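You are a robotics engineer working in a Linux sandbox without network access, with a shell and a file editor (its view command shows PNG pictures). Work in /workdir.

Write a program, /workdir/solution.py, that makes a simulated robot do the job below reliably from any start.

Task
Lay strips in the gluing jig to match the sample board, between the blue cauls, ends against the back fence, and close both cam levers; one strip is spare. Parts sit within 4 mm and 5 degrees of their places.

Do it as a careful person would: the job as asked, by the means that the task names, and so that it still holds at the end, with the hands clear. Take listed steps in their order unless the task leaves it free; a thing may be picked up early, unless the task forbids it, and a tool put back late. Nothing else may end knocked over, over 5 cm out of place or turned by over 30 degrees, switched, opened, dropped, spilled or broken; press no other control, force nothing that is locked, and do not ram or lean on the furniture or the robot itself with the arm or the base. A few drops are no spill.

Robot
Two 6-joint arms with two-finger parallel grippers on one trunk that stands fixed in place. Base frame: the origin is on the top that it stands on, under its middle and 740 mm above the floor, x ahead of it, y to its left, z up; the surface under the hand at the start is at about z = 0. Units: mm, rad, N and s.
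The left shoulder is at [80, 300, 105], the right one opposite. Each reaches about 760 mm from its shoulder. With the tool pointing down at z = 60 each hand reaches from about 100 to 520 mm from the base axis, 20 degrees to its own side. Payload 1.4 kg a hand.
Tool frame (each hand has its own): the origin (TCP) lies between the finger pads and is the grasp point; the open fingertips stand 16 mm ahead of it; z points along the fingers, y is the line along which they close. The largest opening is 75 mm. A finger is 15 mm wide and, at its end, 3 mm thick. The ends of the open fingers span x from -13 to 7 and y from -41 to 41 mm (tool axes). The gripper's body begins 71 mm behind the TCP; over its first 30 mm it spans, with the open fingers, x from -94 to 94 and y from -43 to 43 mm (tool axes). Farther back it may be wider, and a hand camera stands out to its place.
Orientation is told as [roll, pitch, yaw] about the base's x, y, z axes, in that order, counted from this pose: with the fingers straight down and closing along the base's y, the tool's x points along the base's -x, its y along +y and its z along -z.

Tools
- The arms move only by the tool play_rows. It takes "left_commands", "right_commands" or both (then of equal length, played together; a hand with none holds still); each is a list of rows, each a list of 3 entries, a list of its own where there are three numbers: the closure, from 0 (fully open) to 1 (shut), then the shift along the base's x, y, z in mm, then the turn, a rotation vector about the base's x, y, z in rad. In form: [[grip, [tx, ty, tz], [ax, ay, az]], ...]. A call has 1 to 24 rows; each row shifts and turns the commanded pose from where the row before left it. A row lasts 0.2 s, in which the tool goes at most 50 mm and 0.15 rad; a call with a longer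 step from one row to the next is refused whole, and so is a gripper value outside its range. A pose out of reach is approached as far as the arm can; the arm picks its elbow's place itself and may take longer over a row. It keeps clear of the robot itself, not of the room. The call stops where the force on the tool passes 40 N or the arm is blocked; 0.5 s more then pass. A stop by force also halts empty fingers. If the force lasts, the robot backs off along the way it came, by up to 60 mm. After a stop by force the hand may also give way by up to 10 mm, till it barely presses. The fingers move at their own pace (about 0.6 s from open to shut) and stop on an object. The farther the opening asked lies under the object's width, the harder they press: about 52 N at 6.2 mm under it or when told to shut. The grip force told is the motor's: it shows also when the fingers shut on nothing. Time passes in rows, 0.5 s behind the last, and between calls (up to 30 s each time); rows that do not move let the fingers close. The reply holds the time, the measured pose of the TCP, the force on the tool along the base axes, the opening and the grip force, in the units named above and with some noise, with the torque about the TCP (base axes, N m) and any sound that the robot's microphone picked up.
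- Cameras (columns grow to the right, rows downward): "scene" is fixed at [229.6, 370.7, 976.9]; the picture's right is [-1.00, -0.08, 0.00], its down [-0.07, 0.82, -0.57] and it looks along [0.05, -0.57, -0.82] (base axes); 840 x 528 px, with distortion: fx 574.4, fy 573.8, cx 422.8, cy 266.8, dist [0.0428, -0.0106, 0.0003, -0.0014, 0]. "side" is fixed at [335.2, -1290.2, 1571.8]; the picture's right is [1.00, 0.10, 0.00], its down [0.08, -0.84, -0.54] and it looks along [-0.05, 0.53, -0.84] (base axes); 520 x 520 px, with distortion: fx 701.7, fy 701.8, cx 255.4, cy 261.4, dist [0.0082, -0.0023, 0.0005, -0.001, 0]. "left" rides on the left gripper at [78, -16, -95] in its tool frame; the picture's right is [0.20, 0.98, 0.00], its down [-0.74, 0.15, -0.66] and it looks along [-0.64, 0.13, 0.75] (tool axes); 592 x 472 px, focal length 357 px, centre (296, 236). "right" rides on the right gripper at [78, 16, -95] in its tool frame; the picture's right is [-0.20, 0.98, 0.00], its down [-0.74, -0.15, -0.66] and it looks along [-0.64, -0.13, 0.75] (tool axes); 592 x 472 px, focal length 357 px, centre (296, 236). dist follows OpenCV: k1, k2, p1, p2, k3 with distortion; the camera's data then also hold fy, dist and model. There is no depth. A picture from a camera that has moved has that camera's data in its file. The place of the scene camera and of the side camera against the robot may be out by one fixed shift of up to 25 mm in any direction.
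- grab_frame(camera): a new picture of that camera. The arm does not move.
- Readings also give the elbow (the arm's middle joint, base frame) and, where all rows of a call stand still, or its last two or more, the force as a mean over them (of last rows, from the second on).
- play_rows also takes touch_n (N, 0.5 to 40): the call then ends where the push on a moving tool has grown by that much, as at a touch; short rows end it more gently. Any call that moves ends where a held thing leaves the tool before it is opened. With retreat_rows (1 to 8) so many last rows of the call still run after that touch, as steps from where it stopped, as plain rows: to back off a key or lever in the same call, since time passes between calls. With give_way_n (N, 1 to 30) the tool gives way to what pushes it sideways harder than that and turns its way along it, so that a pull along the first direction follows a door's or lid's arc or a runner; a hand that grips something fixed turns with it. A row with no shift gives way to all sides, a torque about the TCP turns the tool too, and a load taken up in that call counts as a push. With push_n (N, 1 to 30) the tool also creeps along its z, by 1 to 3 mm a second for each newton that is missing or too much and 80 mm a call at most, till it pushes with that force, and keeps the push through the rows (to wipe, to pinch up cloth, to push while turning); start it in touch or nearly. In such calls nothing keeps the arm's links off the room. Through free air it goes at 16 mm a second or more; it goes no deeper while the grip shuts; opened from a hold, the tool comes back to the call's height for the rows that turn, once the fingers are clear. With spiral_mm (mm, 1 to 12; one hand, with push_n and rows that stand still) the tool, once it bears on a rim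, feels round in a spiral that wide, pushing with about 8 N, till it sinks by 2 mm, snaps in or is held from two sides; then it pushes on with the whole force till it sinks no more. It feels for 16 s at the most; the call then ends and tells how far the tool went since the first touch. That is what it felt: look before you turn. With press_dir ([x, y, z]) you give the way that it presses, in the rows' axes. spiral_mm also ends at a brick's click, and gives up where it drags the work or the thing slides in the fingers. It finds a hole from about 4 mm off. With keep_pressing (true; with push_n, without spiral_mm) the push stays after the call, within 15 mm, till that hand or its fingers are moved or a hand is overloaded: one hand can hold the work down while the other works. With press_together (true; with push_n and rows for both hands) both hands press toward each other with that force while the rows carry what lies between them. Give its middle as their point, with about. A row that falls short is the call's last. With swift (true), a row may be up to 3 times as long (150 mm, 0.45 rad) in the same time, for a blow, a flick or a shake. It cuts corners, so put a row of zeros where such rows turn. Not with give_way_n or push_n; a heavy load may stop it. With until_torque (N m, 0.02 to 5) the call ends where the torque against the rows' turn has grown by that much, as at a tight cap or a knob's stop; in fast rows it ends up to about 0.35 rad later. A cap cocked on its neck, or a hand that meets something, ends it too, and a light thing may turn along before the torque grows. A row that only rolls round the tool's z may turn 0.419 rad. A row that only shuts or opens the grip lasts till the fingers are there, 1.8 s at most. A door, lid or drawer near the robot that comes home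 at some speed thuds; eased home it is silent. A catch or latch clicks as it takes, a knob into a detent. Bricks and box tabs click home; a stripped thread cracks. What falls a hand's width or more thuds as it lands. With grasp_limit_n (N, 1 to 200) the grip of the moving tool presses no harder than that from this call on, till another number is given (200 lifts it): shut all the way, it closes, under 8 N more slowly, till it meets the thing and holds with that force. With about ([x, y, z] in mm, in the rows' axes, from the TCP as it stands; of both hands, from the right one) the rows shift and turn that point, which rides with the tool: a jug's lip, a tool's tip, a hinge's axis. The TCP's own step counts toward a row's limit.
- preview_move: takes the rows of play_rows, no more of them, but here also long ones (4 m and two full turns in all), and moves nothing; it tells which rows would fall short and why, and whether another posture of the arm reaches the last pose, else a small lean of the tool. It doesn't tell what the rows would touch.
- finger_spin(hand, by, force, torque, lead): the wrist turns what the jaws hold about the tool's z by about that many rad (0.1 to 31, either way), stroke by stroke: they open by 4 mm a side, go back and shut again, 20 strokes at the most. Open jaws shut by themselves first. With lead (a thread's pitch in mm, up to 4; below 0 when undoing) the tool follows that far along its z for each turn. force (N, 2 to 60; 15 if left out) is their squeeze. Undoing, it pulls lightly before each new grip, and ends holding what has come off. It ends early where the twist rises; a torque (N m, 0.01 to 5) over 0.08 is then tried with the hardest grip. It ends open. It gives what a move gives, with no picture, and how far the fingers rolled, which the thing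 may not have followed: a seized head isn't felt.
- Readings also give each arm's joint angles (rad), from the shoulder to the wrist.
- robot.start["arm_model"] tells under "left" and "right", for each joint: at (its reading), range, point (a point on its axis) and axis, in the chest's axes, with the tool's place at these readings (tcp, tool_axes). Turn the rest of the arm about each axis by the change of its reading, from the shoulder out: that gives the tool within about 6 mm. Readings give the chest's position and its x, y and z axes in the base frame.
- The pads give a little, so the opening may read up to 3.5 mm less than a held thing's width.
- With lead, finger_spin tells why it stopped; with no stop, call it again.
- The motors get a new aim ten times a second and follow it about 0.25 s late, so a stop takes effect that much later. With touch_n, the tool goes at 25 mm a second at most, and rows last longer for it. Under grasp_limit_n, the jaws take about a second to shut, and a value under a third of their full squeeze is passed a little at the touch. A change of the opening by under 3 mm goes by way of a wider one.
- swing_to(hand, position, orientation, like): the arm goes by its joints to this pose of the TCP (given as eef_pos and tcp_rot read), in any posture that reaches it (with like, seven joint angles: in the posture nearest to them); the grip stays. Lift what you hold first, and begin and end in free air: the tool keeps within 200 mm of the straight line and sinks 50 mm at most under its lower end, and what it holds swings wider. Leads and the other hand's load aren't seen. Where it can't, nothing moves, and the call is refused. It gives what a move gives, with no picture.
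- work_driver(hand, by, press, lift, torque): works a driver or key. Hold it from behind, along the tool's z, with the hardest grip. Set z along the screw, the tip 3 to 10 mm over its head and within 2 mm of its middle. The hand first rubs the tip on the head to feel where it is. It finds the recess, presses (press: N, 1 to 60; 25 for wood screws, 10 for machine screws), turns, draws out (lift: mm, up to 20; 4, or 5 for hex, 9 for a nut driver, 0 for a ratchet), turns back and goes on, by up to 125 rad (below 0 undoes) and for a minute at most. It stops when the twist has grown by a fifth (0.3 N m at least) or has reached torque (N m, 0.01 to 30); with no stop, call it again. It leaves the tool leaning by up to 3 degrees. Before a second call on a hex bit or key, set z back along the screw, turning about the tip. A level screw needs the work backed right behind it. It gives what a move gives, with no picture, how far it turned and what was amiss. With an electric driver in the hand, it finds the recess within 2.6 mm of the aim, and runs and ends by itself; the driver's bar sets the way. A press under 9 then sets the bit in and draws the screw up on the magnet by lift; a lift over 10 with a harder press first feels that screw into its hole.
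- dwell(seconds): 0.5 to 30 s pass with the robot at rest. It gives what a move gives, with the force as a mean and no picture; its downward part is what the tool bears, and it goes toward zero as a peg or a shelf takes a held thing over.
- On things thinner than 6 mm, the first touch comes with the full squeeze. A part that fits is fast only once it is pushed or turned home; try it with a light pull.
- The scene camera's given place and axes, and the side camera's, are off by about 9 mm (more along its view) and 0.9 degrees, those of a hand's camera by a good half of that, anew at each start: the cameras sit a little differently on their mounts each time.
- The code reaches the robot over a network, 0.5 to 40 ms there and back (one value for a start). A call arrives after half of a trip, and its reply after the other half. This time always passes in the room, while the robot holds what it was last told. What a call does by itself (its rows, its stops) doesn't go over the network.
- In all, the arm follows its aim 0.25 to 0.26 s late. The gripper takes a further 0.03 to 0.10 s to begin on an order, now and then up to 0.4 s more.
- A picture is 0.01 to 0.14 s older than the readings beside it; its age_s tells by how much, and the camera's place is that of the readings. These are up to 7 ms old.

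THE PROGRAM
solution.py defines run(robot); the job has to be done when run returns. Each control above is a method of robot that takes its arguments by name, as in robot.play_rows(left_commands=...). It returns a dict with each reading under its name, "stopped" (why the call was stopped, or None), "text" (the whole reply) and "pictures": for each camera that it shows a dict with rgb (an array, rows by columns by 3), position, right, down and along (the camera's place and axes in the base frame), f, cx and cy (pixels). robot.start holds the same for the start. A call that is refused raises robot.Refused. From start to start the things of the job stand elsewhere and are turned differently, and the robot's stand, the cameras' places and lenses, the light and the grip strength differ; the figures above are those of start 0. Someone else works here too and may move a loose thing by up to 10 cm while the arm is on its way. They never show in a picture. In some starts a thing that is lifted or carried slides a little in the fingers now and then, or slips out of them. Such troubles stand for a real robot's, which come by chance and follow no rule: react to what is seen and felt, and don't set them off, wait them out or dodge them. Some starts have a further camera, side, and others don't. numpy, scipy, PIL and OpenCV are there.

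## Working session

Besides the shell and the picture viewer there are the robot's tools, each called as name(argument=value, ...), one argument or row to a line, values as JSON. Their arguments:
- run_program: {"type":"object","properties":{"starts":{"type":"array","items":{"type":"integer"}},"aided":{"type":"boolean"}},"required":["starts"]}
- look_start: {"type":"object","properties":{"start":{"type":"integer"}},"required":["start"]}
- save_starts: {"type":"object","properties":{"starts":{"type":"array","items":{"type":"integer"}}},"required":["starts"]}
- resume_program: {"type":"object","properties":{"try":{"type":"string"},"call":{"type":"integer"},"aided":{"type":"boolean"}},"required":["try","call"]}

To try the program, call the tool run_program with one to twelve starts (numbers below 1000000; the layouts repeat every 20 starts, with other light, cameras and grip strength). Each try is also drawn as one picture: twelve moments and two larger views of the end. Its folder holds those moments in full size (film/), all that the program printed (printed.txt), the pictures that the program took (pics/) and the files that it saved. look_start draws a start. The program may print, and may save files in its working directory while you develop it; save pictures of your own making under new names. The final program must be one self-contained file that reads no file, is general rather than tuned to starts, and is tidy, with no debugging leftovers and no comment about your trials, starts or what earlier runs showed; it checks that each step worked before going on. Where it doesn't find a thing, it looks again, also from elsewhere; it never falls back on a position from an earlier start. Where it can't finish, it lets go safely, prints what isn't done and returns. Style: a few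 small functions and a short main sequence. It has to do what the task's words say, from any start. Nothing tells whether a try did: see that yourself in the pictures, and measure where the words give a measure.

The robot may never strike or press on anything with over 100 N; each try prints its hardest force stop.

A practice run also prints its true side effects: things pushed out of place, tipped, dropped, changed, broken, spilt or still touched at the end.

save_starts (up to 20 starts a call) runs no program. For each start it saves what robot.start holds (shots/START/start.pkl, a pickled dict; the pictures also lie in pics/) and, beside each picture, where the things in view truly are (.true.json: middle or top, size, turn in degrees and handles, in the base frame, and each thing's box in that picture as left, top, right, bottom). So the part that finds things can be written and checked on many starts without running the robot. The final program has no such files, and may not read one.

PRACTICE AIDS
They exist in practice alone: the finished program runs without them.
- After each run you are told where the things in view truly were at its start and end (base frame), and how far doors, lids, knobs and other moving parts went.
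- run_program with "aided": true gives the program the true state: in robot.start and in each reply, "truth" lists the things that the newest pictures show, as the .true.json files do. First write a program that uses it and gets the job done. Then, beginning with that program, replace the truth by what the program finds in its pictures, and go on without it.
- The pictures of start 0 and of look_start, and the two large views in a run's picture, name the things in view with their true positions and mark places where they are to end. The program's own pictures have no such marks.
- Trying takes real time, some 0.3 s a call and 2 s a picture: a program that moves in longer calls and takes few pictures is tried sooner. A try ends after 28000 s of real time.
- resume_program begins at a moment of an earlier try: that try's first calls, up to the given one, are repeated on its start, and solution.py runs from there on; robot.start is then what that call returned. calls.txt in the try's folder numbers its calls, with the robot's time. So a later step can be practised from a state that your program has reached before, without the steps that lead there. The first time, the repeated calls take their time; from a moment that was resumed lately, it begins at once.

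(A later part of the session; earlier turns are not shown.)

View /workdir/runs/042_start328/film.png

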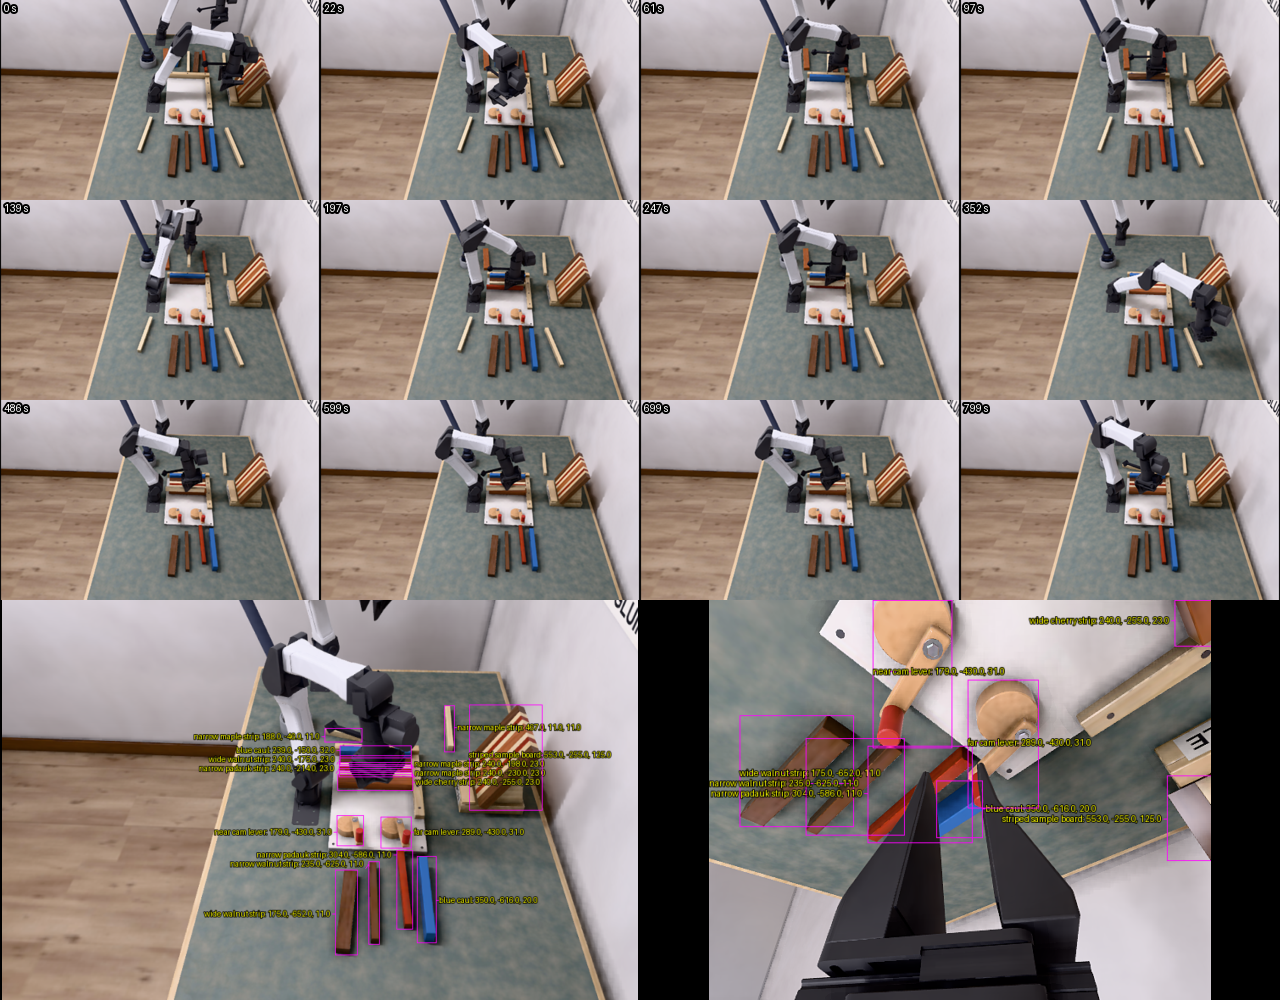

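```bash
cd /workdir/dev; wc -l see.py models.py arm.py bench.py skills.py; cat arm.py
```

```text
  370 see.py
  366 models.py
  209 arm.py
  206 bench.py
  664 skills.py
 1815 total


# ---------------------------------------------------------------- the arms

JOINTS = [0, 1, 3, 4, 5, 6]
LEADS = np.array([[-.3, -.95, -.8, -.65, -.45, -.65], [.3, .85, .5, .5, .45, .65]]) * DEG  # against joint friction
SLACK = np.array([.08, .08, .08, .15, .15, .3]) * DEG  # joint errors too small to correct
DOWN = frame([0, 0, 0], np.diag([-1., 1, -1]))
LOCAL_ERROR = np.r_[[1.] * 3, [.3 * DEG] * 3]  # what joint offsets and a shift don't explain
FINGERTIP = 13.5
EASY_REACH = 510
SHORTFALL = r"short by (\d+\.?\d*) mm and (\d+\.?\d*) rad"


class Setback(Exception):
    """A step didn't work out."""


class Shortfall(Setback):
    """An arm got only part of the way to a pose."""


def hand_pose(place, yaw=0.0, lean=0.0, roll=0.0):
    """The tool pointing down, then leaning forward and rolled to the left, seen along its heading."""
    return frame(place, turn([0, 0, yaw]) @ turn([roll, 0, 0]) @ turn([0, -lean, 0])) @ DOWN


def shifted(pose, x=0, y=0, z=0):
    return frame([x, y, z]) @ pose


def between(one, two):
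    """The twist that takes one pose to another."""
    step = inv(one) @ two
    return np.r_[step[:3, 3], turn_of(step)]


class Arm:
    """One arm, with a running estimate of how its true pose differs from its readings."""

    def __init__(self, robot, side):
        model = robot.start["arm_model"][side]
        chest = frame(robot.start["chest position"], np.transpose(robot.start["chest axes"]))
        self.robot, self.side, self.reply = robot, side, robot.start
        self.zero, self.limits, points, axes = (np.array(model[key])[JOINTS]
                                                for key in ("at", "range", "point", "axis"))
        self.points, self.axes = carry(chest, points), axes @ chest[:3, :3].T / norm(axes, axis=1)[:, None]
        self.tip = chest @ from_axes(model["tcp"], model["tool_axes"])
        self.base = self.points[0] * [1, 1, 0]
        s = 1 if side == "right" else -1
        mount = [[-.203 * s, .979, 0], [-.738, -.153 * s, -.657], [-.643, -.133 * s, .754]]
        self.tool = Body("tool", [], np.eye(4))
        self.camera = Body("camera", [], from_axes([77.5, 16.4 * s, -95], mount), self.tool)
        self.camera.loosen((4, 4, 4), (.5, .5, .5))
        self.error = np.zeros(15)  # joint offsets, a shift, and a local twist of the tool
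        self.doubt = np.diag(np.r_[np.array([1, 1, 1, 2, 2, 2]) * DEG, 15, 15, 15, LOCAL_ERROR] ** 2)
        self.aim, self.opening, self.held = self.joints(), 75, None
        self.tucked = self.solve(hand_pose(self.base + [250, 0, 165], 0, 10 * DEG))[0]
        self.seen_at = self.tucked
        slope = self.slope(self.solve(hand_pose(self.base + [300, 0, 100]))[0])[:3]
        gain = self.doubt @ slope.T @ inv(slope @ self.doubt @ slope.T + 36 * np.eye(3))
        self.doubt -= gain @ slope @ self.doubt
        self.tool.pose = self.pose()

    def read(self, name):
        return np.array(self.reply[f"{self.side}_{name}"])

    def joints(self):
        return self.read("joint angles")[JOINTS]

    def chain(self, joints):
        """The tool's pose at these joint angles, and each joint's axis and a point on it."""
        pose, lines = np.eye(4), []
        for axis, point, angle in zip(self.axes, self.points, joints - self.zero):
            lines.append((pose[:3, :3] @ axis, carry(pose, point)))
            axes = turn(axis * angle)
            pose = pose @ frame(point - axes @ point, axes)
        return pose @ self.tip, np.array(lines)

    def pose(self, joints=None, error=None):
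        """Where the tool truly is at these readings."""
        joints, error = self.joints() if joints is None else joints, self.error if error is None else error
        return frame(error[6:9]) @ self.chain(joints + error[:6])[0] @ twist(error[9:])

    def slope(self, joints):
        """How the tool's pose changes with each of the errors."""
        pose = self.pose(joints)
        return np.array([between(pose, self.pose(joints, self.error + step)) for step in 1e-4 * np.eye(15)]).T / 1e-4

    def solve(self, pose):
        """The readings that bring the tool nearest to a pose, and whether they reach it."""
        goal = frame(-self.error[6:9]) @ pose @ inv(twist(self.error[9:]))
        x, y = goal[:2, 3] - self.base[:2]
        joints = np.array([np.arctan2(y, x) * self.axes[0, 2], .3, 1.3, 1.3, np.pi / 2, 0])
        low, high = (self.limits + [2.5 * DEG, -2.5 * DEG]).T
        low[2] = 26 * DEG
        for _ in range(30):
            now, lines = self.chain(joints + self.error[:6])
            miss = np.r_[goal[:3, 3] - now[:3, 3], 150 * turn_of(goal @ inv(now))]
            slope = np.c_[np.cross(lines[:, 0], now[:3, 3] - lines[:, 1]), 150 * lines[:, 0]]
            step = slope @ miss
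            for _ in range(3):
                slope[((joints <= low) & (step < 0)) | ((joints >= high) & (step > 0))] = 0
                step = np.linalg.solve(slope @ slope.T + (50 + 20 * norm(miss)) * np.eye(6), slope @ miss)
            joints = np.clip(joints + step / max(1, 2 * abs(step).max()), low, high)
            if abs(step).max() < 2e-4:
                break
        return joints, norm(miss) < 1

    def expect(self):
        """Let what is known of the local error fade with the way gone since the last picture."""
        keep = np.r_[np.ones(9), np.full(6, np.exp(-norm(self.joints() - self.seen_at) / .8))]
        self.error, self.seen_at = self.error * keep, self.joints()
        self.doubt = self.doubt * np.outer(keep, keep) + np.diag((1 - keep ** 2) * np.r_[np.zeros(9), LOCAL_ERROR] ** 2)
        self.doubt[9:, 9:] += np.diag(LOCAL_ERROR ** 2) / 10
        self.place_tool()

    def place_tool(self):
        """Put the tool's body where the readings say, with the doubt that goes with them."""
        slope = self.slope(self.joints())
        self.tool.pose, self.tool.doubt = self.pose(), slope @ self.doubt @ slope.T

    def learn(self):
        """Take over what a picture has told of the tool's body."""
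        slope = self.slope(self.joints())
        before = slope @ self.doubt @ slope.T
        gain = self.doubt @ slope.T @ inv(before)
        for _ in range(2):
            self.error = self.error + gain @ between(self.pose(), self.tool.pose)
        self.doubt = self.doubt - gain @ (before - self.tool.doubt) @ gain.T

    def sync(self):
        """Make the present pose the commanded one."""
        self.aim = self.joints()
        try:
            self.reply = self.robot.swing_to(hand=self.side, position=list(self.read("eef_pos")),
                                             orientation=list(self.read("tcp_rot")))
        except self.robot.Refused:
            pass
        self.tool.pose = self.pose()

    def play(self, aims, **options):
        """Send the joint aims, one for each row."""
        poses = [self.chain(aim)[0] for aim in [self.aim, *aims]]
        rows = []
        for one, two in zip(poses, poses[1:]):
            shift, spin = two[:3, 3] - one[:3, 3], turn_of(two @ inv(one))
            count = int(max(norm(shift) / 49, norm(spin) / .148)) + 1
            rows += [[1 - self.opening / 75, list(shift / count), list(spin / count)]] * count
        self.aim = aims[-1]
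        for i in range(0, len(rows), 24):
            try:
                self.reply = self.robot.play_rows(**{f"{self.side}_commands": rows[i:i + 24]}, **options)
            except self.robot.Refused as refusal:
                self.sync()
                raise Setback(f"the {self.side} arm: {refusal}")
            short = [float(mm) + 30 * float(rad) for mm, rad in re.findall(SHORTFALL, self.reply["text"])]
            stopped, fell_short = self.reply["stopped"], max(short, default=0) > 4
            if stopped or fell_short or (short and len(rows) <= 24):
                self.sync()
            if stopped:
                raise Setback(f"the {self.side} arm: {stopped}")
            if fell_short:
                raise Shortfall(f"a pose is out of the {self.side} arm's reach")
        self.tool.pose = self.pose()

    def follow(self, path, step=35):
        """Go through joint readings, at most so many mm a row, leading each joint by its friction."""
        path = np.array([self.joints(), *path])
        path = np.vstack([np.linspace(a, b, 6, endpoint=False) for a, b in zip(path, path[1:])] + [path[-1]])
        places, change = np.array([self.chain(joints)[0][:3, 3] for joints in path]), np.diff(path, axis=0)
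        elbow_pace = .07 * np.maximum(path[1:, 2] - 10 * DEG, 8 * DEG)  # a nearly straight elbow strays if hurried
        legs = np.max([norm(np.diff(places, axis=0), axis=1) / step, norm(change, axis=1) * 240 / step,
                       abs(change[:, 2]) / elbow_pace], 0)
        count = int(legs.sum() * 1.2) + 1
        share = np.arange(1, count + 1) / count
        times = (share - np.sin(2 * np.pi * share) / 30) * legs.sum()
        goals = np.array([np.interp(times, np.r_[0, legs.cumsum()], joint) for joint in path.T]).T
        lead, start, aims = np.clip(self.aim - path[0], *(2.2 * LEADS)), path[0], []
        for goal in goals:
            lead = np.where(goal > start + SLACK, np.maximum(lead, LEADS[1]), lead)
            lead = np.where(goal < start - SLACK, np.minimum(lead, LEADS[0]), lead)
            start = np.where(abs(goal - start) > SLACK, goal, start)
            aims.append(np.clip(start + lead, *self.limits.T))
        self.play(aims + aims[-1:] * (3 if path[-1, 2] < 45 * DEG else 1))

    def move(self, pose, within=None, step=20):
        """Go straight to a pose, and correct till the tool is within so many mm of it."""
        start = self.pose()
        change = between(start, pose)
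        count = int(norm(change[:3]) / 20) + 1
        path = [self.solve(start @ twist(change * k / count))[0] for k in range(1, count + 1)]
        self.follow(path, step)
        for _ in range(4 if within else 0):
            if norm(between(self.pose(), self.pose(path[-1])) * [1, 1, 1, 50, 50, 50]) > within:
                self.follow(path[-1:], step)

    def shove(self, shift):
        """Move the aim on by a shift, so that the soft arm presses that way; give how far the tool went."""
        start = self.pose()
        change = self.solve(frame(shift) @ start)[0] - self.solve(start)[0]
        self.play([np.clip(self.aim + change * share, *self.limits.T) for share in (.33, .67, 1, 1)])
        return (self.pose()[:3, 3] - start[:3, 3]) @ shift / norm(shift)

    def grip(self, opening, **options):
        """Set the fingers and give the width that they come to."""
        self.opening = float(np.clip(opening, 0, 75))
        self.play([self.aim] * 4, **options)
        return float(self.read("width"))
```

```bash
cd /workdir/dev; sed -n 1,420p skills.py
```

```text
# ---------------------------------------------------------------- looking for parts

class Unfinished(Exception):
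    """The job can't be brought to its end."""


VIEWS = sorted((min(yaw % 180, -yaw % 180) / 9 + (height - 125) / 50 + abs(lean + 4) / 25 + aside / 12,
                yaw * DEG, lean * DEG, height, aside)
               for yaw in range(0, 360, 30) for lean in (-12, 5, 22, 35)
               for height in (125, 200) for aside in (0, 60, 140))


def look_over(bench, arm, pose, **options):
    """Look at a place from well above, as nearly along its x and as squarely as the arm can."""
    bench.use(arm)
    arm.opening, best = 75, (np.inf, None)
    obstacles, points, out = bench.obstacles(arm, None, 30), hand_points(75), (pose[:3, 3] - arm.base)[:2]
    for cost, yaw, lean, height, aside in VIEWS:
        aim = shifted(pose, *out / norm(out) * aside * np.sign(400 - norm(out)))
        view = aim @ hand_pose([0, 0, 0], yaw, lean) @ frame([64, 0, -height])
        if cost < best[0] and obstacles.clearance(carry(view, points)) > 15:
            best = min(best, (cost + bench.strain(arm, [view]), view), key=lambda plan: plan[0])
    if best[1] is None:
        raise Setback("there is no room to look from")
    with suppress(Shortfall):
        bench.travel(arm, best[1])
    return bench.look(arm, **options)


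def arm_for(bench, pose):
    """The main arm if a place is within its reach, else the nearer one."""
    return min(bench.arms, key=lambda arm: max(norm(pose[:3, 3] - arm.base), 560))


def hunt(bench, lost):
    """Look for a part round its last place, from more and more sides; true once pictures agree on how it lies."""
    arm, views, guesses = arm_for(bench, lost.pose), [], []
    for along, yaw in ((0, 90), (0, 0), (0, 45), (90, 90), (-90, 90), (0, 135)):
        middle = guesses[0] if guesses else lost.pose @ flat(along, 0)
        views.append(look_over(bench, arm, middle @ flat(0, 0, yaw * DEG)))
        places = guess_places(views[-1], bench.bodies() + [views[-1].fingers], [lost.name], (0, BED + 2, 34))
        guesses += [pose for _, pose in places if norm((pose - lost.pose)[:2, 3]) < 200][:3]
        if guesses:
            part, seen = find_stray(views[-3:], bench.bodies(), lost.name, guesses)
            guesses = [flat(*part.pose[:2, 3], heading(part.pose), 20)] if seen else []
            if seen > 1:
                part.measured = part.on_side or part.askew
                bench.add([part])
                return True
    return False


def surveys(bench):
    """Pictures of the fixed cameras, with the main arm swung to one side and then to the other."""
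    bench.use(bench.arms[0])
    for bearing in (-60, 50):
        bench.park(bench.arms[0], bearing)
        yield from filter(None, map(bench.survey, bench.fixed_cameras))


def look_around(bench, slot):
    """Look for the part that a slot needs, step by step from more places."""
    yield
    views = []
    for view in surveys(bench):
        yield views.append(view)
    for part in [part for part in bench.parts if part.colour == slot.colour and not part.measured]:
        view = look_over(bench, arm_for(bench, part.pose), part.pose, at=part.unsettle(2.5))
        yield identify(view, bench.bodies() + [view.fingers], part)
    for view in views:
        for _, pose in guess_places(view, bench.bodies(), [slot.name], [0])[:3]:
            yield look_over(bench, arm_for(bench, pose), pose @ flat(0, 0, 90 * DEG), search=True)
    yield hunt(bench, slot)
    bench.searches += 1
    if bench.searches > 3:
        raise Unfinished(f"no {slot.name} was found")
    for arm, out, bearing in product(bench.arms, (220, 450), range(-70, 81, 30)):
        pose = flat(*arm.base[:2], bearing * DEG) @ flat(out, 0)
        if arm is arm_for(bench, pose) and norm(pose[:3, 3] - carry(bench.jig.pose, JIG_MIDDLE)) < 520:
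            yield look_over(bench, arm, pose @ flat(0, 0, 90 * DEG * (out < 300)), search=True)


# ---------------------------------------------------------------- taking parts up and putting them down

def backed(pose, mm):
    return pose @ frame([0, 0, -mm])


GRASPS = sorted((abs(back) / 25 + abs(lean - 3) / 8 + abs(roll) / 3 + flip / 3, flip, back, lean * DEG, roll * DEG)
                for flip in (0, np.pi) for back in range(-80, 81, 20)
                for lean in (-18, -10, 0, 10, 18, 26) for roll in range(-30, 31, 10))


def plan_grasp(bench, arm, part, goal):
    """The cost of the easiest grasp that reaches a part, keeps clear and can bring it to the goal, and that grasp."""
    obstacles, best = bench.obstacles(arm, part, -5), (np.inf, None)
    hands = {extra: hand_points(part.width + extra) for extra in (28, 20, 15, 11)}
    for cost, flip, back, lean, roll in GRASPS:
        tips = max(part.height - 16, 4) if part.height > 30 or part.askew else max(part.height - 18, 4)
        tips = max(tips, 3 + (part.width / 2 + 10) * abs(np.sin(roll)))
        if cost >= best[0] or tips + part.width / 2 * abs(np.sin(roll)) > part.height - 4:
            continue
        grip = hand_pose([-back, 0, tips - part.height / 2 + FINGERTIP], 0, lean, roll)
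        pose = part.pose @ flat(0, 0, flip) @ grip
        if norm(backed(pose, 140)[:2, 3] - arm.base[:2]) > 560:
            continue
        room, extra = max((min(extra / 2, obstacles.clearance(carry(pose, hand)) + 2), extra)
                          for extra, hand in hands.items())
        cost += max(0, 9 - room) ** 2 / 8
        if room > 1 and cost < best[0]:
            ends = [] if goal is None else [goal @ flat(-12, 0) @ hand_pose(grip[:3, 3], 0, lean)]
            cost += bench.strain(arm, [pose, backed(pose, 45), *ends])
            best = min(best, (cost, (flip, grip, part.width + extra)), key=lambda plan: plan[0])
    return best


def approach(bench, arm, part, goal):
    """Bring the open fingers over a part, looking at it till it is where they expect it; give the grasp's pose."""
    for back, height in ((40, 85), (0, 42), (0, 42), (0, 42)):
        grasp = plan_grasp(bench, arm, part, goal)[1]
        if grasp is None:
            raise Setback(f"no grasp reaches the {part.name}")
        flip, grip, opening = grasp
        part.turn_frame([0, 0, flip])
        planned, arm.opening = part.pose, 75 if back else opening
        bench.travel(arm, planned @ grip @ frame([back, 0, -height]))
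        view = bench.look(arm, at=part.unsettle(2.5), search=bool(back))
        filled = cover(view, view.outline.bodies, part, [part.colour])[0]
        if part in bench.parts and (view.outline.support(part)[1] < .35 or filled < .2):
            bench.lose(part)
        if part not in bench.parts:
            raise Setback(f"the {part.name} isn't where it was")
        if back:
            name = part.name
            identify(view, view.outline.bodies, part)
            if part.name != name:
                raise Setback(f"what seemed a {name} is a {part.name}")
        if not back and norm(between(planned, part.pose) * [.5, 1, 1, 20, 100, 100]) < 6:
            break
    return part.pose @ grip


def close_on(arm, part, pose):
    """Lower the open fingers round a part and shut them; give the width that they come to."""
    slant = abs(pose[:3, 2] @ part.pose[:3, 1])
    for mm in (28, 14, 0) if slant > .25 else (28, 0):
        arm.move(backed(pose, mm), within=2.2, step=12)
    if between(arm.pose(), pose)[2] > 10:
        raise Setback(f"the fingers met something on their way down to the {part.name}")
    if slant > .25 and part.height < 30:  # slanting fingers must sink as they close, or the upper one passes over
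        arm.move(frame(-14 * slant * part.pose[:3, 2]) @ pose)
        arm.grip(min(part.width + 14, arm.opening - 3))
    return arm.grip(0) + .7


def grasp(bench, arm, part, goal):
    """Take hold of a part, and check by its width that it is what it seemed."""
    bench.misses += 1
    pose, opening = approach(bench, arm, part, goal), arm.opening
    width, part.measured = close_on(arm, part, pose), True
    miss, other, name, on_side = min((abs(width - kind[1 + on_side]), name != part.name, name, on_side)
                                     for name, kind in KINDS.items() if kind[0] == part.colour
                                     for on_side in (False, True))
    if miss > 2.8:
        bench.lose(part)
    else:
        bench.misses, part.on_side = 0, on_side
        part.rename(name)
    if miss > 2.8 or other:
        arm.grip(opening + 4)
        raise Setback(f"what the fingers closed on is {width:.0f} mm wide")
    local = inv(arm.pose()) @ part.pose
    along = local[:3, 0] * [1, 0, 1] / norm(local[[0, 2], 0])
    part.pose = frame(local[:3, 3] * [1, 0, 1], np.transpose([along, [0, 1, 0], np.cross(along, [0, 1, 0])]))
    part.doubt = np.diag([0, 0, 9, 0, 1e-3, 0]) * part.askew
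    part.parent, part.askew, arm.held = arm.tool, False, part


def check_hold(bench, arm):
    """See how the held part sits in the fingers."""
    if abs(arm.read("width") - arm.held.width) > 4:
        raise Setback(f"the {arm.held.name} has slipped")
    bench.look(arm, at=arm.held.loosen((3, .4, 1.5), (.7, 2, .4)))


def pick(bench, arm, part, goal):
    """Grasp a part and lift it, first drawing it out if it lies under the sample board's edge."""
    bench.use(arm)
    grasp(bench, arm, part, goal)
    board, over = bench.sample[1], [carry(shifted(part.world(), z=z), skin(part.shapes)) for z in (25, 50)]
    if Solids([board]).clearance(np.vstack(over)) < 8:
        aside = board.world()[:3, 1] * np.sign((inv(board.world()) @ part.world())[1, 3])
        arm.move(frame(28 * aside + [0, 0, 3]) @ arm.pose(), step=10)
    arm.move(shifted(backed(arm.pose(), 20), z=35))
    check_hold(bench, arm)


def lower(bench, arm, goal):
    """Bring the held part to just above a goal, checking twice how it sits in the fingers."""
    part = arm.held
    bench.travel(arm, shifted(goal, z=50) @ inv(part.pose))
    check_hold(bench, arm)
    arm.move(shifted(goal, z=42) @ inv(part.pose), within=3)
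    arm.move(shifted(goal, z=5) @ inv(part.pose), within=2)
    check_hold(bench, arm)


def let_go(arm, level):
    """Open just enough to leave the held part where it stands, and draw the fingers out."""
    part, arm.held = arm.held, None
    part.lay_level(level)
    arm.grip(part.width + 7)
    arm.move(shifted(arm.pose(), z=48))


def free_spots(bench, part, arms):
    """Free places on the table that these arms reach, the best first."""
    obstacles, spots = Solids([body for body in [bench.posts] + bench.bodies() if body is not part]), []
    for x, y, yaw in product(range(120, 481, 20), range(-560, 561, 20), range(0, 360, 15)):
        away = [norm([x, y, 0] - arm.base) for arm in arms]
        if 180 < min(away) and max(away) < 520 and on_table(bench.jig, x, y):
            spot = flat(x, y, yaw * DEG, part.height / 2)
            room = obstacles.clearance(carry(spot, AXIS * 1.1)) - part.width / 2
            cost = sum(np.maximum(away, 380)) / 30 - min(room, 35) / 3 + max(200 - x, 0) / 8
            spots += [(cost, len(spots), spot)] * int(room > 10)
    return [spot for *_, spot in sorted(spots)]


def set_aside(bench, arm, takers):
    """Put the held part down on the table within the takers' reach, where the first of them can take it up."""
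    part = arm.held
    bench.use(arm)
    bench.survey(bench.fixed_cameras[0])
    obstacles, points = bench.obstacles(arm, part, -30), hand_points(part.width + 7)
    for bearable, spot in product((2, 20), free_spots(bench, part, takers)):
        pose = spot @ inv(part.pose)
        if obstacles.clearance(carry(pose, points)) > 4 and bench.strain(arm, [pose]) < bearable \
                and plan_grasp(bench, takers[0], Part(part.name, spot), None)[0] < 7 + bearable:
            lower(bench, arm, spot)
            arm.move(shifted(spot, z=-4) @ inv(part.pose), step=10)
            arm.sync()
            part.relays += 1
            return let_go(arm, 0)
    raise Unfinished(f"there is no free place for the {part.name}")


def hand_over(bench, giver, goal):
    """Pass a part that lay on its side to the other hand, which takes it by its proper sides."""
    part, taker = giver.held, bench.other(giver)
    way = np.sign(taker.base[1])
    if taker not in bench.calibrated:
        bench.use(taker)
    bench.use(giver)
    meetings = [[frame([x, 0, 165], turn([way * 45 * DEG, 0, 0])) @ inv(part.pose)] for x in (330, 290, 370)]
    bench.travel(giver, *bench.easiest(giver, meetings))
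    check_hold(bench, giver)
    upright = Part(part.name, part.world(), on_side=True, askew=True)
    upright.turn_frame([-way * 90 * DEG, 0, 0])
    bench.parts[bench.parts.index(part)], bench.working = upright.unsettle(3), None
    try:
        grasp(bench, taker, upright, goal)
    except Setback:
        bench.parts = [other for other in bench.parts if other is not upright] + [part]
        taker.move(backed(taker.pose(), 50))
        raise
    giver.held = None
    giver.grip(part.width + 25)
    giver.move(backed(giver.pose(), 60))
    bench.use(taker)
    check_hold(bench, taker)


def fingertips(pose, place, lean=0.0, roll=0.0):
    """The tool's pose that puts the shut fingertips at a place in some frame."""
    return backed(pose @ hand_pose(place, 0, lean * DEG, roll * DEG), FINGERTIP)


SLANTS = [(lean, 0) for lean in (0, -10, -20, 15, 30, 45)] + list(product((50, 60), (90 * DEG, -90 * DEG)))


def plan_stroke(bench, arm, part, places, shift):
    """The handiest pose, if any, from which the shut fingertips make a free stroke from a place in a part's frame."""
    everything, others = (bench.obstacles(arm, but, -5) for but in (None, part))
    board, points = Solids(bench.sample[1:]), hand_points(0)

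    def free(tip):
        start = carry(shifted(tip, z=5), points)
        swept = np.vstack([start + share * shift for share in (0, .4, .8, 1.15)])
        return everything.clearance(start) > 1 and board.clearance(swept) > 15 and others.clearance(swept) > 1

    yaws = heading(part.pose), heading(part.pose) + np.pi, np.arctan2(*(part.pose[:3, 3] - arm.base)[1::-1])
    tips = [fingertips(frame(carry(part.pose, place), turn([0, 0, yaw])), [lean / 8, 0, 0], lean) @ flat(0, 0, spin)
            for place in places for lean, spin in SLANTS for yaw in yaws]
    strokes = [[tip, shifted(tip, *shift / 2)] for tip in tips if free(tip)]
    poses = bench.easiest(arm, strokes) if strokes else []
    return poses[:1] if bench.strain(arm, poses) < np.inf else []


def stroke(bench, arm, part, tip, shift):
    """Set the shut fingertips down on or beside a part, and move them by a shift."""
    bench.use(arm)
    arm.opening, before = 0, part.pose
    bench.travel(arm, shifted(tip, z=45))
    bench.look(arm, also=[part.unsettle(1)] if part.seated else [])
    tip = shifted(tip, *(part.pose - before)[:3, 3])
    arm.move(shifted(tip, z=22), within=3)
    arm.move(shifted(tip, z=7), within=2)
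    arm.move(shifted(tip, z=-5))
    gone = 0
    for _ in range(int(norm(shift) / 8) + 10):
        if gone < norm(shift):
            gone += arm.shove(8 * shift / norm(shift))
    arm.sync()
    arm.move(shifted(arm.pose(), z=45))


def on_top(part, alongs=(0, 70, -70)):
    return [(along, 0, part.height / 2) for along in alongs]


def behind(part, way, along):
    """Places from which a part can be pushed one way, in its own frame."""
    return [-way * (np.array([LENGTH, part.width, 0]) / 2 + gap) + [along * abs(way[1]), 0, 12 - part.height / 2]
            for gap in (13, 27)]


def pushed(part, way, along, mm):
    """Where a part comes to lie when a place along it is moved one way; moved sideways off its middle, it swings."""
    if along * way[1] == 0:
        return part.pose @ frame(mm * way)
    radius = np.copysign(np.hypot(along, LENGTH / 2), along)
    return part.pose @ flat(along - radius, 0, np.arctan(mm * way[1] / radius)) @ flat(radius - along, 0)


def freeing_strokes(bench, part):
    """Each move that is free and takes a part toward the arms' reach: its cost, places, way and the part's new pose."""
    obstacles = Solids([body for body in [bench.posts] + bench.bodies() if body is not part])
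    for way, along in product(np.r_[np.eye(3)[:2], -np.eye(3)[:2]], (0, 70, -70)):
        poses = [pushed(part, way, along, mm) for mm in (0, 15, 30, 50)]
        room = [min(obstacles.clearance(carry(pose, AXIS * 1.1 + [0, 0, 2])) - part.width / 2, 14) for pose in poses]
        away = [min(norm(pose[:3, 3] - arm.base) for arm in bench.arms) for pose in poses]
        if min(room) > min(room[0], 0) - 3 and away[-1] < max(away[0] - 8, EASY_REACH):
            cost = max(away[-1], 400) / 3 + max(away[-1], EASY_REACH) - sum(room) + abs(along) / 20
            yield cost, behind(part, way, along), way, poses[-1]
            yield cost + 25, on_top(part, [along]), way, poses[-1]


def work_free(bench, part):
    """Push or drag a part that can't be grasped to where it has more room or is nearer; true if there is a way."""
    first, bench.misses = arm_for(bench, part.pose), 0
    plans = sorted(freeing_strokes(bench, part), key=lambda plan: plan[0])
    for (_, places, way, end), arm in product(plans, (first, bench.other(first))):
        shift = 62 * part.pose[:3, :3] @ way * [1, 1, 0]
        for tip in plan_stroke(bench, arm, part, places, shift):
            stroke(bench, arm, part, tip, shift)
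            part.pose = end
            bench.lose(part)
            return True
    return False


def candidates(bench, slot, laid):
    """The free parts of a slot's kind; if some lie astray, those alone."""
    parts = [part for part in bench.parts if part.name == slot.name and part not in laid
             and not any(may_be(part, lost, 30) for lost in bench.not_found)]
    return [part for part in parts if part.askew or part.pose[2, 3] > part.height / 2 + 5] or parts


def plan_fetch(bench, slot, parts):
    """The cost, arm, part and goal of the handiest way to fetch one of these parts."""
    main, helper = bench.arms
    best = np.inf, None, parts[0], None
    for direct, part in product((True, False), parts):
        arm, detour = main if direct != part.on_side else helper, 0 if direct else 9 + 30 * part.relays
        goal = slot.pose if direct and arm is main else None
        if detour < best[0]:
            cost = plan_grasp(bench, arm, part, goal)[0] + detour
            best = min(best, (cost, arm, part, goal), key=lambda plan: plan[0])
    return best


def fetch(bench, slot, laid):
    """Take up a part of the kind that a slot needs, or move one to where it can be taken."""
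    for _ in look_around(bench, slot):
        parts = candidates(bench, slot, laid)
        if parts:
            cost, arm, part, goal = plan_fetch(bench, slot, parts)
            part.seated = False
            if (cost == np.inf or bench.misses > 2) and work_free(bench, part):
                return
            if cost == np.inf:
                raise Unfinished(f"the {part.name} can't be got at")
            return pick(bench, arm, part, goal)
    bench.not_found = []


# ---------------------------------------------------------------- filling the jig

def make_slots(jig, names):
    """Where each part is to lie, from the side fence on, and how wide a gap the fingers need beside it."""
    slots, y, beside = [], SIDE_FENCE, 28
    for name in ["caul", *names, "caul"]:
        _, width, height = KINDS[name]
        slots.append(Part(name, jig.pose @ flat(BACK_FENCE - LENGTH / 2, y - width / 2, 0, BED + height / 2)))
        slots[-1].gap = 10 if height > beside + 14 else 13 + (beside - height + 18) / 4
        y, beside = y - width, height
    return slots


def offset(part, slot):
    """How far a part lies from a slot: along it, across it, and in degrees."""
    local = inv(slot.pose) @ part.world()
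    return np.array([*local[:2, 3], (heading(local) / DEG + 90) % 180 - 90])


def laid_parts(bench, slots):
    """The parts that lie in or just beside their slots, from the side fence on."""
    laid = []
```

```bash
cd /workdir/dev; sed -n 420,664p skills.py
```

```text
    laid = []
    for slot in slots:
        fitting = [part for part in bench.parts if part.name == slot.name and part not in laid
                   and not (part.parent or part.askew or part.on_side) and abs((part.pose - slot.pose)[2, 3]) < 4
                   and np.all(abs(offset(part, slot) + [12, 15, 0]) < [26, 21, 10])]
        if not fitting:
            break
        laid.append(max(fitting, key=lambda part: offset(part, slot)[1]))
    return laid


def lay(bench, arm, slot):
    """Lower the held part beside its slot, slide it against the back fence and let go."""
    part = arm.held
    bench.use(arm)
    lower(bench, arm, slot.pose @ flat(-12, -slot.gap))
    arm.move(slot.pose @ flat(4, -slot.gap) @ inv(part.pose), step=8)
    if (part.world() - slot.pose)[2, 3] > 11:
        bench.misses += 1
        if bench.misses > 1:
            arm.sync()
            let_go(arm, BED)
            bench.lose(part)
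        raise Setback(f"the {part.name} doesn't come down on the jig's bed")
    gone = np.inf
    for _ in range(6):
        last, gone = gone, arm.shove(5 * slot.pose[:3, 0])
        if last + gone < 3.5 and offset(part, slot)[0] > -4:
            break
    let_go(arm, BED)
    part.pose = slot.pose @ flat(0, offset(part, slot)[1])
    arm.grip(0)
    bench.look(arm, at=part)


def push_sideways(bench, arm, part, slot):
    """Push a laid part against its neighbour with the tips of the shut fingers."""
    short, side, skew = offset(part, slot)
    roll, wide = 15 * (part.width < part.height), part.width / 2 + 3
    way = [(side - 9, part.height + 14), (side - 9, part.height + 8), (side - 8, 5), (2, 5), (-6, 6), (-9, 60)]
    poses = bench.easiest(arm, [[fingertips(slot.pose, [min(short, 0) - 5, y - wide, z - part.height / 2], lean, roll)
                                 for y, z in way] for lean in (0, -10, -20)])
    arm.opening = 0
    bench.travel(arm, poses[0])
    arm.move(poses[1], within=2.5)
    arm.move(poses[2], within=2.5)
    arm.move(poses[3], step=8)
    arm.shove(5 * slot.pose[:3, 1])
    arm.move(poses[4])
    arm.move(poses[5])


def inspect(bench, arm, part, slot):
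    """Look across the jig at a part that should now sit in its slot, so that the ends of all show well."""
    part.pose, part.doubt, part.seated, arm.opening = slot.pose, np.zeros((6, 6)), False, 0
    others = [other.loosen((2, 0, 0)) for other in bench.parts if other.seated]
    views = [[slot.pose @ flat(0, 0, yaw * DEG) @ hand_pose([-25, 0, 85])] for yaw in (90, -90)]
    bench.travel(arm, *bench.easiest(arm, views))
    bench.look(arm, at=part.unsettle(2), also=others)
    part.seated = abs(offset(part, slot)[1]) < 4 and abs(offset(part, slot)[2]) < 2


def seat_step(bench, arm, laid, slots):
    """Push or drag one laid part that isn't home yet; true if there is none."""
    ends = [offset(part, slot)[0] for part, slot in zip(laid, slots)]
    for part, slot, end in zip(laid, slots, ends):
        part.seated |= part is not laid[-1]
        if part.seated:
            part.pose = slot.pose @ flat(min(end, 2), 0)
        short = np.clip(np.median(ends), -2, 1) - end
        if part.nudges < 6 and (short > 2.7 or not part.seated):
            part.nudges += 1
            bench.use(arm)
            if part.seated:
                shift = (short + 25) * slot.pose[:3, 0]
                for tip in plan_stroke(bench, arm, part, on_top(part), shift):
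                    stroke(bench, arm, part, tip, shift)
            else:
                push_sideways(bench, arm, part, slot)
            inspect(bench, arm, part, slot)
            return False
    return True


def fill_step(bench, slots):
    """Do the next thing that filling the jig needs; true once all slots are right."""
    main, laid = bench.arms[0], laid_parts(bench, slots)
    holder = next((arm for arm in bench.arms if arm.held), None)
    if holder:
        slot, part = slots[min(len(laid), len(slots) - 1)], holder.held
        if part.on_side and bench.misses < 3:
            hand_over(bench, holder, None if holder is main else slot.pose)
        elif holder is main and part.name == slot.name and not part.on_side:
            lay(bench, main, slot)
        else:
            set_aside(bench, holder, bench.arms)
    elif bench.lost:
        lost = bench.lost.pop()
        if not hunt(bench, lost):
            bench.not_found.append(lost)
    elif seat_step(bench, main, laid, slots):
        if len(laid) == len(slots):
            return True
        knocked = [lever for lever in bench.levers if lever_angle(lever) < LEVER_OPEN - 20 * DEG]
        if knocked:
            swing_step(bench, knocked[0], LEVER_OPEN)
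        else:
            fetch(bench, slots[len(laid)], laid)
    return False


# ---------------------------------------------------------------- the levers

def lever_angle(lever):
    return (heading(lever.pose) + 1.5 * np.pi) % (2 * np.pi) - 1.5 * np.pi


def swing_step(bench, lever, goal):
    """Swing a lever to an angle by its handle; true once it is seen there."""
    arm, pivot = bench.arms[0], bench.jig.pose @ frame(lever.pose[:3, 3])
    view = look_over(bench, arm, pivot @ flat(-25, -25, 0, 50))
    seen, angle = read_lever(view, view.outline.bodies, lever), lever_angle(lever)
    if seen and abs(angle - goal) < 5 * DEG:
        return True
    angles = np.linspace(angle, goal + 9 * DEG * np.sign(goal - (LEVER_OPEN + LEVER_SHUT) / 2), 9)
    grips = [frame([LEVER_LENGTH, 0, 76], turn([0, -tilt * DEG, 0])) @ hand_pose([0, 0, 0], yaw * DEG)
             for tilt in (0, 8) for yaw in (130, 100, 160, 70, 40)]
    arc = bench.easiest(arm, [[pivot @ flat(0, 0, at) @ grip for at in angles] for grip in grips])
    arm.opening = 45
    bench.travel(arm, shifted(arc[0], z=45))
    bench.look(arm, also=[lever.loosen(degrees=(0, 0, 2))])
    arm.move(shifted(arc[0], z=26), within=3)
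    arm.move(arc[0], within=3)
    if arm.grip(0) > 12:
        lever.pose = flat(*lever.pose[:2, 3], goal)
        arm.follow([arm.solve(pose)[0] for pose in arc[1:]], step=8)
        arm.sync()
    arm.grip(45)
    arm.move(shifted(arm.pose(), z=45))
    return False


def shut_step(bench):
    """Swing each lever that isn't shut; true once both are seen shut."""
    return all([swing_step(bench, lever, LEVER_SHUT) for lever in bench.levers])


# ---------------------------------------------------------------- the job

def recover(bench):
    """After a setback, note a part that slipped, let go of what isn't to be carried, and lift the hands."""
    for arm in bench.arms:
        if arm.held and abs(arm.grip(0) - arm.held.width) > 4:
            bench.lose(arm.held)
            arm.held = None
        if not arm.held and arm.opening == 0 and arm.read("width") > 8:
            arm.grip(arm.read("width") + 20)
        if arm.pose()[2, 3] < 90:
            arm.move(backed(arm.pose(), 50))


def keep_at(bench, step, what, tries):
    """Repeat a step till it says that nothing is left to do."""
    troubled = False
    for _ in range(tries):
        try:
            if troubled:
                recover(bench)
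            troubled = False
            if step():
                return
        except Setback as trouble:
            print("setback:", trouble)
            troubled = True
    raise Unfinished(what)


def locate_jig(bench):
    """Where the fixed cameras see the jig; the arms move aside if it doesn't show."""
    for bearing in (70, -10, 35):
        for name in bench.fixed_cameras:
            seen = find_jig(bench.fixed_view(name))
            if seen:
                return flat(*seen[0].pose[:2, 3], heading(seen[0].pose))
        for arm in bench.arms:
            bench.park(arm, bearing)
    raise Unfinished("the jig wasn't found")


def set_up(bench):
    """Find the jig, make the arm nearer to it the main one, and tie that arm's camera to the jig."""
    for arm in bench.arms:
        arm.sync()
    jig, *levers = make_jig(locate_jig(bench))
    bench.jig, bench.levers, bench.sample = jig, levers, make_sample(jig)
    bench.arms.sort(key=lambda arm: norm(carry(jig.pose, JIG_MIDDLE) - arm.base))
    main, helper = bench.arms
    bench.park(helper)
    bench.working = main
    bench.travel(main, jig.pose @ hand_pose([10, 130, 130], lean=5 * DEG))
    bench.calibrate(main)
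    bench.look(main, also=[jig.loosen((16, 16, 0), (0, 0, 1))])


def sample_views(bench):
    yield from list(surveys(bench))
    for y in (161, 100, 220):
        bench.travel(bench.arms[0], bench.jig.pose @ hand_pose([190, y, 250], lean=35 * DEG))
        yield bench.look(bench.arms[0])


def study_sample(bench):
    """The strips of the sample board, read from as many places as it takes to be sure."""
    votes = Counter()
    for view in sample_views(bench):
        margin, names = read_sample(view, bench.sample[1])
        votes[tuple(names)] += margin
        if 2 * max(votes.values()) - sum(votes.values()) > 60:
            break
    return max(votes, key=votes.get)


def withdraw(bench):
    """Put down what a hand still holds, and draw both hands clear; true once they are."""
    for arm in bench.arms:
        if arm.held:
            set_aside(bench, arm, [arm])
        bench.park(arm)
    return True


def run(robot):
    bench = Bench(robot)
    try:
        set_up(bench)
        slots = make_slots(bench.jig, study_sample(bench))
        keep_at(bench, lambda: fill_step(bench, slots), "the jig isn't filled", 130)
        keep_at(bench, lambda: shut_step(bench), "the levers aren't both shut", 6)
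        print("done")
    except (Unfinished, Setback) as reason:
        print("not done:", reason)
    try:
        keep_at(bench, lambda: withdraw(bench), "the hands aren't clear", 3)
    except Unfinished as reason:
        print("not done:", reason)
```

```bash
cd /workdir/dev; cat bench.py; cat build.py; cat goon.py
```

```text
# ---------------------------------------------------------------- the bench as the robot knows it

def skin(shapes):
    return np.vstack([shape.edges[::6, :3] for shape in shapes] + [shape.corners for shape in shapes])


HAND = [box(DARK, (-94, 12), (-45, 45), (-101, -71)), box(DARK, (12, 100), (-43, 43), (-115, -71)),
        box(DARK, (-75, 30), (-45, 45), (-240, -101))]
CROSSBAR = 8.3, 0, -64  # the gripper's body hides all that a hand's picture shows below this point
HAND_SKIN = np.vstack([shape.edges[::12, :3] for shape in HAND] + [shape.corners for shape in HAND])


def hand_points(opening, held=None):
    """Points all over the gripper and what it holds, in the tool's frame."""
    shapes = make_fingers(None, opening).shapes
    fingers = [Shape(DARK, np.r_[tip.corners + [0, 0, 2.5], root.corners]) for tip, root in (shapes[:2], shapes[2:])]
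    return np.vstack([HAND_SKIN, skin(fingers)] + ([carry(held.pose, skin(held.shapes))] if held else []))


class Bench:
    """The arms, the jig, the sample and the parts, each as it was last seen."""

    def __init__(self, robot):
        self.robot, self.arms = robot, [Arm(robot, side) for side in ("left", "right")]
        self.jig, self.levers, self.sample, self.parts = None, [], [], []
        self.lost, self.not_found, self.searches, self.misses = [], [], 0, 0
        self.fixed_cameras = [name for name in ("scene", "side") if name in robot.start["pictures"]]
        self.cameras, self.calibrated, self.working = {}, set(), None
        posts = [drum(DARK, *arm.base[:2], 52, (0, 200)) for arm in self.arms] + [drum(DARK, 0, 0, 58, (0, 400))]
        self.posts = Body("robot", posts, np.eye(4))

    def bodies(self):
        return ([self.jig] if self.jig else []) + self.levers + self.sample + self.parts

    def other(self, arm):
        return self.arms[arm is self.arms[0]]

    def obstacles(self, arm, but, table):
        """All that an arm could run into, but for one part, with the table's top at some level."""
        other = self.other(arm)
        hand = Body("hand", HAND + make_fingers(None, other.read("width")).shapes, other.pose())
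        room = [self.posts, Body("table", [box(TABLE, (-999, 999), (-1500, 1500), (-999, table))], np.eye(4))]
        room += [Body("wall", [box(TABLE, (WALL, 999), (-1500, 1500), (0, 999))], self.jig.pose)] if self.jig else []
        room += [] if self.working is other else [hand]  # a working hand is parked before this arm moves
        return Solids([body for body in room + self.bodies() if body is not but])

    def strain(self, arm, poses):
        """How awkward the worst of these poses is for an arm; endless if out of reach or too near the robot."""
        worst = 0
        for pose in poses:
            cramp = max(0, 27 - Solids([self.posts]).clearance(carry(pose, HAND_SKIN)))
            joints, reached = arm.solve(pose)
            if cramp > 17 or not reached:
                return np.inf
            stretch, wrench = max(0, 45 - joints[2] / DEG), max(0, abs(joints[5]) / DEG - 90)
            worst = max(worst, cramp ** 2 / 10 + stretch ** 2 / 20 + wrench / 15)
        return worst

    def easiest(self, arm, options):
        """Of several lists of poses, the one that an arm reaches best; earlier ones are preferred."""
        return options[np.argmin([self.strain(arm, poses) + k / 4 for k, poses in enumerate(options)])]

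    # ------------------------------------------------------------ looking

    def hand_view(self, arm):
        picture = self.robot.grab_frame(camera=arm.side)["pictures"][arm.side]
        arm.expect()
        _, down, far = carry(inv(arm.camera.pose), CROSSBAR)
        view = View(dict(picture, rgb=picture["rgb"][:int(picture["cy"] + picture["f"] * down / far)]), arm.camera)
        view.fingers = make_fingers(arm.tool, arm.read("width"))
        view.classify(self.bodies() + [view.fingers])
        view.allow_glare(self.bodies())
        return view

    def fixed_view(self, name):
        picture = self.robot.grab_frame(camera=name)["pictures"][name]
        given = from_axes(picture["position"], [picture[key] for key in ("right", "down", "along")])
        view = View(picture, self.cameras.get(name) or Body(name, [], given))
        view.classify(self.bodies())
        return view

    def calibrate(self, arm):
        """Find the hand camera's place on the gripper from where it sees the fingers."""
        for opening in (35, 75):
            arm.grip(opening)
            view = self.hand_view(arm)
            view.odds[DARK] = np.clip((-.25 - view.tone[..., 2]) / .3, 0, 1) * (abs(view.tone[..., 0] - .1) < .25)
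            view.odds[TABLE] = 1 - view.odds[DARK]
            fit(view, [view.fingers], [arm.camera])
        self.calibrated.add(arm)

    def align(self, arm, view, movers, subject):
        """Fit the hand and the movers to a picture, looking farther afield for the subject."""
        bodies, before = self.bodies() + [view.fingers], {body: (body.pose, body.doubt) for body in movers}

        def fit_anew():
            arm.place_tool()
            for body in before:
                body.pose, body.doubt = before[body]
            return fit(view, bodies, [arm.tool, *movers])

        outline = fit_anew()
        count, share = outline.support(self.jig)
        if count > 100 and share < .45:
            arm.doubt[9:, 9:] += np.diag(6 * LOCAL_ERROR) ** 2
            outline = fit_anew()
        if subject and relocate(view, bodies, subject):
            before[subject] = subject.pose, subject.doubt
            outline = fit_anew()
        if outline.support(*self.bodies())[1] > .4:
            arm.learn()
        arm.place_tool()
        return outline

    def look(self, arm, at=None, also=(), search=False):
        """Take a picture with the hand; correct the hand and the things in it, and note parts that are gone."""
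        view = self.hand_view(arm)
        bodies = self.bodies() + [view.fingers]
        shown = {part: cover(view, bodies, part, [])[1] for part in self.parts if not part.seated}
        movers = [*also, *(part.unsettle(1) for part in shown if shown[part] > .1 or part is at)]
        view.outline = self.align(arm, view, movers, at)

        def missing(body):
            count, share = view.outline.support(body)
            return count > 25 and share < .35

        for lever in filter(missing, self.levers):
            read_lever(view, bodies, lever)
        gone = [part for part in shown if shown[part] > .35 and part.parent is None and missing(part)
                and norm((part.pose - view.camera.world())[:3, 3]) < 380]
        self.parts = [part for part in self.parts if part not in gone]
        if at in gone:
            self.lose(at)
        if gone or search:
            self.add(find_parts(view, self.bodies() + [view.fingers]))
        view.camera, view.fingers = view.camera.frozen(), view.fingers.frozen()
        return view

    def lose(self, part):
        """Strike a part off the list, and note where to look for it."""
        self.parts = [other for other in self.parts if other is not part]
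        self.lost.append(Part(part.name, flat(*part.world()[:2, 3], heading(part.world()), 15)))

    def add(self, parts):
        """List parts; each may be one that was lost nearby."""
        for part in parts:
            self.parts.append(part)
            same = [lost for lost in self.lost if may_be(part, lost, 130)]
            self.lost = [lost for lost in self.lost if lost not in same[:1]]

    def survey(self, name):
        """Take a picture with a fixed camera, and bring the list of parts up to date."""
        view = self.fixed_view(name)
        if name not in self.cameras:
            seen = find_jig(view)
            if seen is None:
                return None
            view.camera.pose = self.jig.pose @ inv(seen[0].pose) @ view.camera.pose
            self.cameras[name] = view.camera.loosen((10, 10, 10), (.5, .5, .5))
            view.classify(self.bodies())
        fit(view, self.bodies(), [view.camera])
        view.allow_glare(self.bodies())
        self.parts = [part for part in self.parts
                      if part.seated or part.parent or cover(view, self.bodies(), part, [TABLE])[0] < .6]
        self.add([part.unsettle(4) for part in find_parts(view, self.bodies())])
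        return view

    # ------------------------------------------------------------ moving

    def travel(self, arm, pose, margin=22):
        """Go to a pose on the shortest way that keeps clear, drawing the arm in where needed."""
        points = np.r_[hand_points(arm.opening, arm.held), hand_points(arm.read("width"))]
        obstacles, ends = self.obstacles(arm, arm.held, 30), (arm.joints(), arm.solve(pose)[0])
        drawn = [[q + share * (arm.tucked - q) * [0, 1, 1, 1, 1, 0] for share in (0, .25, .5, .75, 1)] for q in ends]
        ways = [np.array([ends[0], one, two, ends[1]]) for one, two in product(*drawn)]
        ways.sort(key=lambda way: norm(np.diff(way, axis=0), axis=1).sum())

        @cache
        def room_at(*joints):
            return obstacles.clearance(carry(arm.pose(np.array(joints)), points))

        def spare(way):
            steps = np.vstack([np.linspace(a, b, int(norm(b - a) / .07) + 1, endpoint=False)
                               for a, b in zip(way, way[1:])])
            return min(room_at(*q) - min(margin, *(room_at(*end) - 3 + 40 * norm(q - end) for end in ends))
                       for q in steps)

        way = next((way for way in ways if spare(way) >= 0), None)
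        arm.follow((max(ways, key=spare) if way is None else way)[1:])

    def park(self, arm, bearing=35, out=200):
        """Raise a hand so many degrees to the arm's own side and so far out."""
        outward = flat(*arm.base[:2], bearing * DEG * np.sign(arm.base[1]))
        self.travel(arm, outward @ hand_pose([out, 0, 175], 0, 7 * DEG))

    def use(self, arm):
        """Get the other arm out of the way and this one ready."""
        if self.working is not arm:
            self.park(self.other(arm))
            self.working = arm
        if arm not in self.calibrated:
            self.park(arm, -55, 300)
            self.calibrate(arm)
            self.look(arm)
import sys,os
D='/workdir/dev/'
src=''.join(open(D+f).read() for f in ('see.py','models.py','arm.py','bench.py','skills.py') if os.path.exists(D+f))
open(D+'main.py','w').write(src)
if len(sys.argv)>1 and sys.argv[1]=='final': open('/workdir/solution.py','w').write(src)
else: open('/workdir/solution.py','w').write("import os,sys\nos.environ['OMP_NUM_THREADS']=os.environ['OPENBLAS_NUM_THREADS']='1'\nsys.path.insert(0,'/workdir/dev')\nfrom %s import run\n"%(sys.argv[1] if len(sys.argv)>1 else 'harness'))
print(src.count('\n'),'lines')
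"""dev: goes on from a moment at which N parts lie in the jig"""
import harness
from harness import *
N=8
def main(robot):
    b=Bench(robot)
    b.fixed_cameras=['scene']
    for a in b.arms: a.sync()
    b.jig,*b.levers=make_jig(flat(288,134)); b.sample=make_sample(b.jig); a=b.arms[0]; b.working=a
    def put():
        b.parts=[Part(s.name,s.pose) for s in make_slots(b.jig,ORDER[1:-1])[:N]]
        for p in b.parts: p.seated=p.measured=True
    put()
    for p in b.parts: p.parent,p.pose=b.jig,inv(b.jig.pose)@p.pose
    b.park(a); b.calibrate(a)
    b.travel(a,b.jig.pose@hand_pose([10,130,130],lean=5*DEG)); b.look(a,also=[b.jig.loosen((16,16,0),(0,0,1))]); put()
    slots=make_slots(b.jig,ORDER[1:-1]); list(surveys(b))
    b.parts=[p for p in b.parts if p.seated or p.name!='maple']
    b.lost=[Part('maple',flat(623,506,116*DEG,15))]
    try:
        keep_at(b,lambda:fill_step(b,slots[:N+1]),'not filled',30); print('done')
    except Unfinished as e: print('not done',e)
    withdraw(b)
def run(robot): harness.run(robot,main)
```

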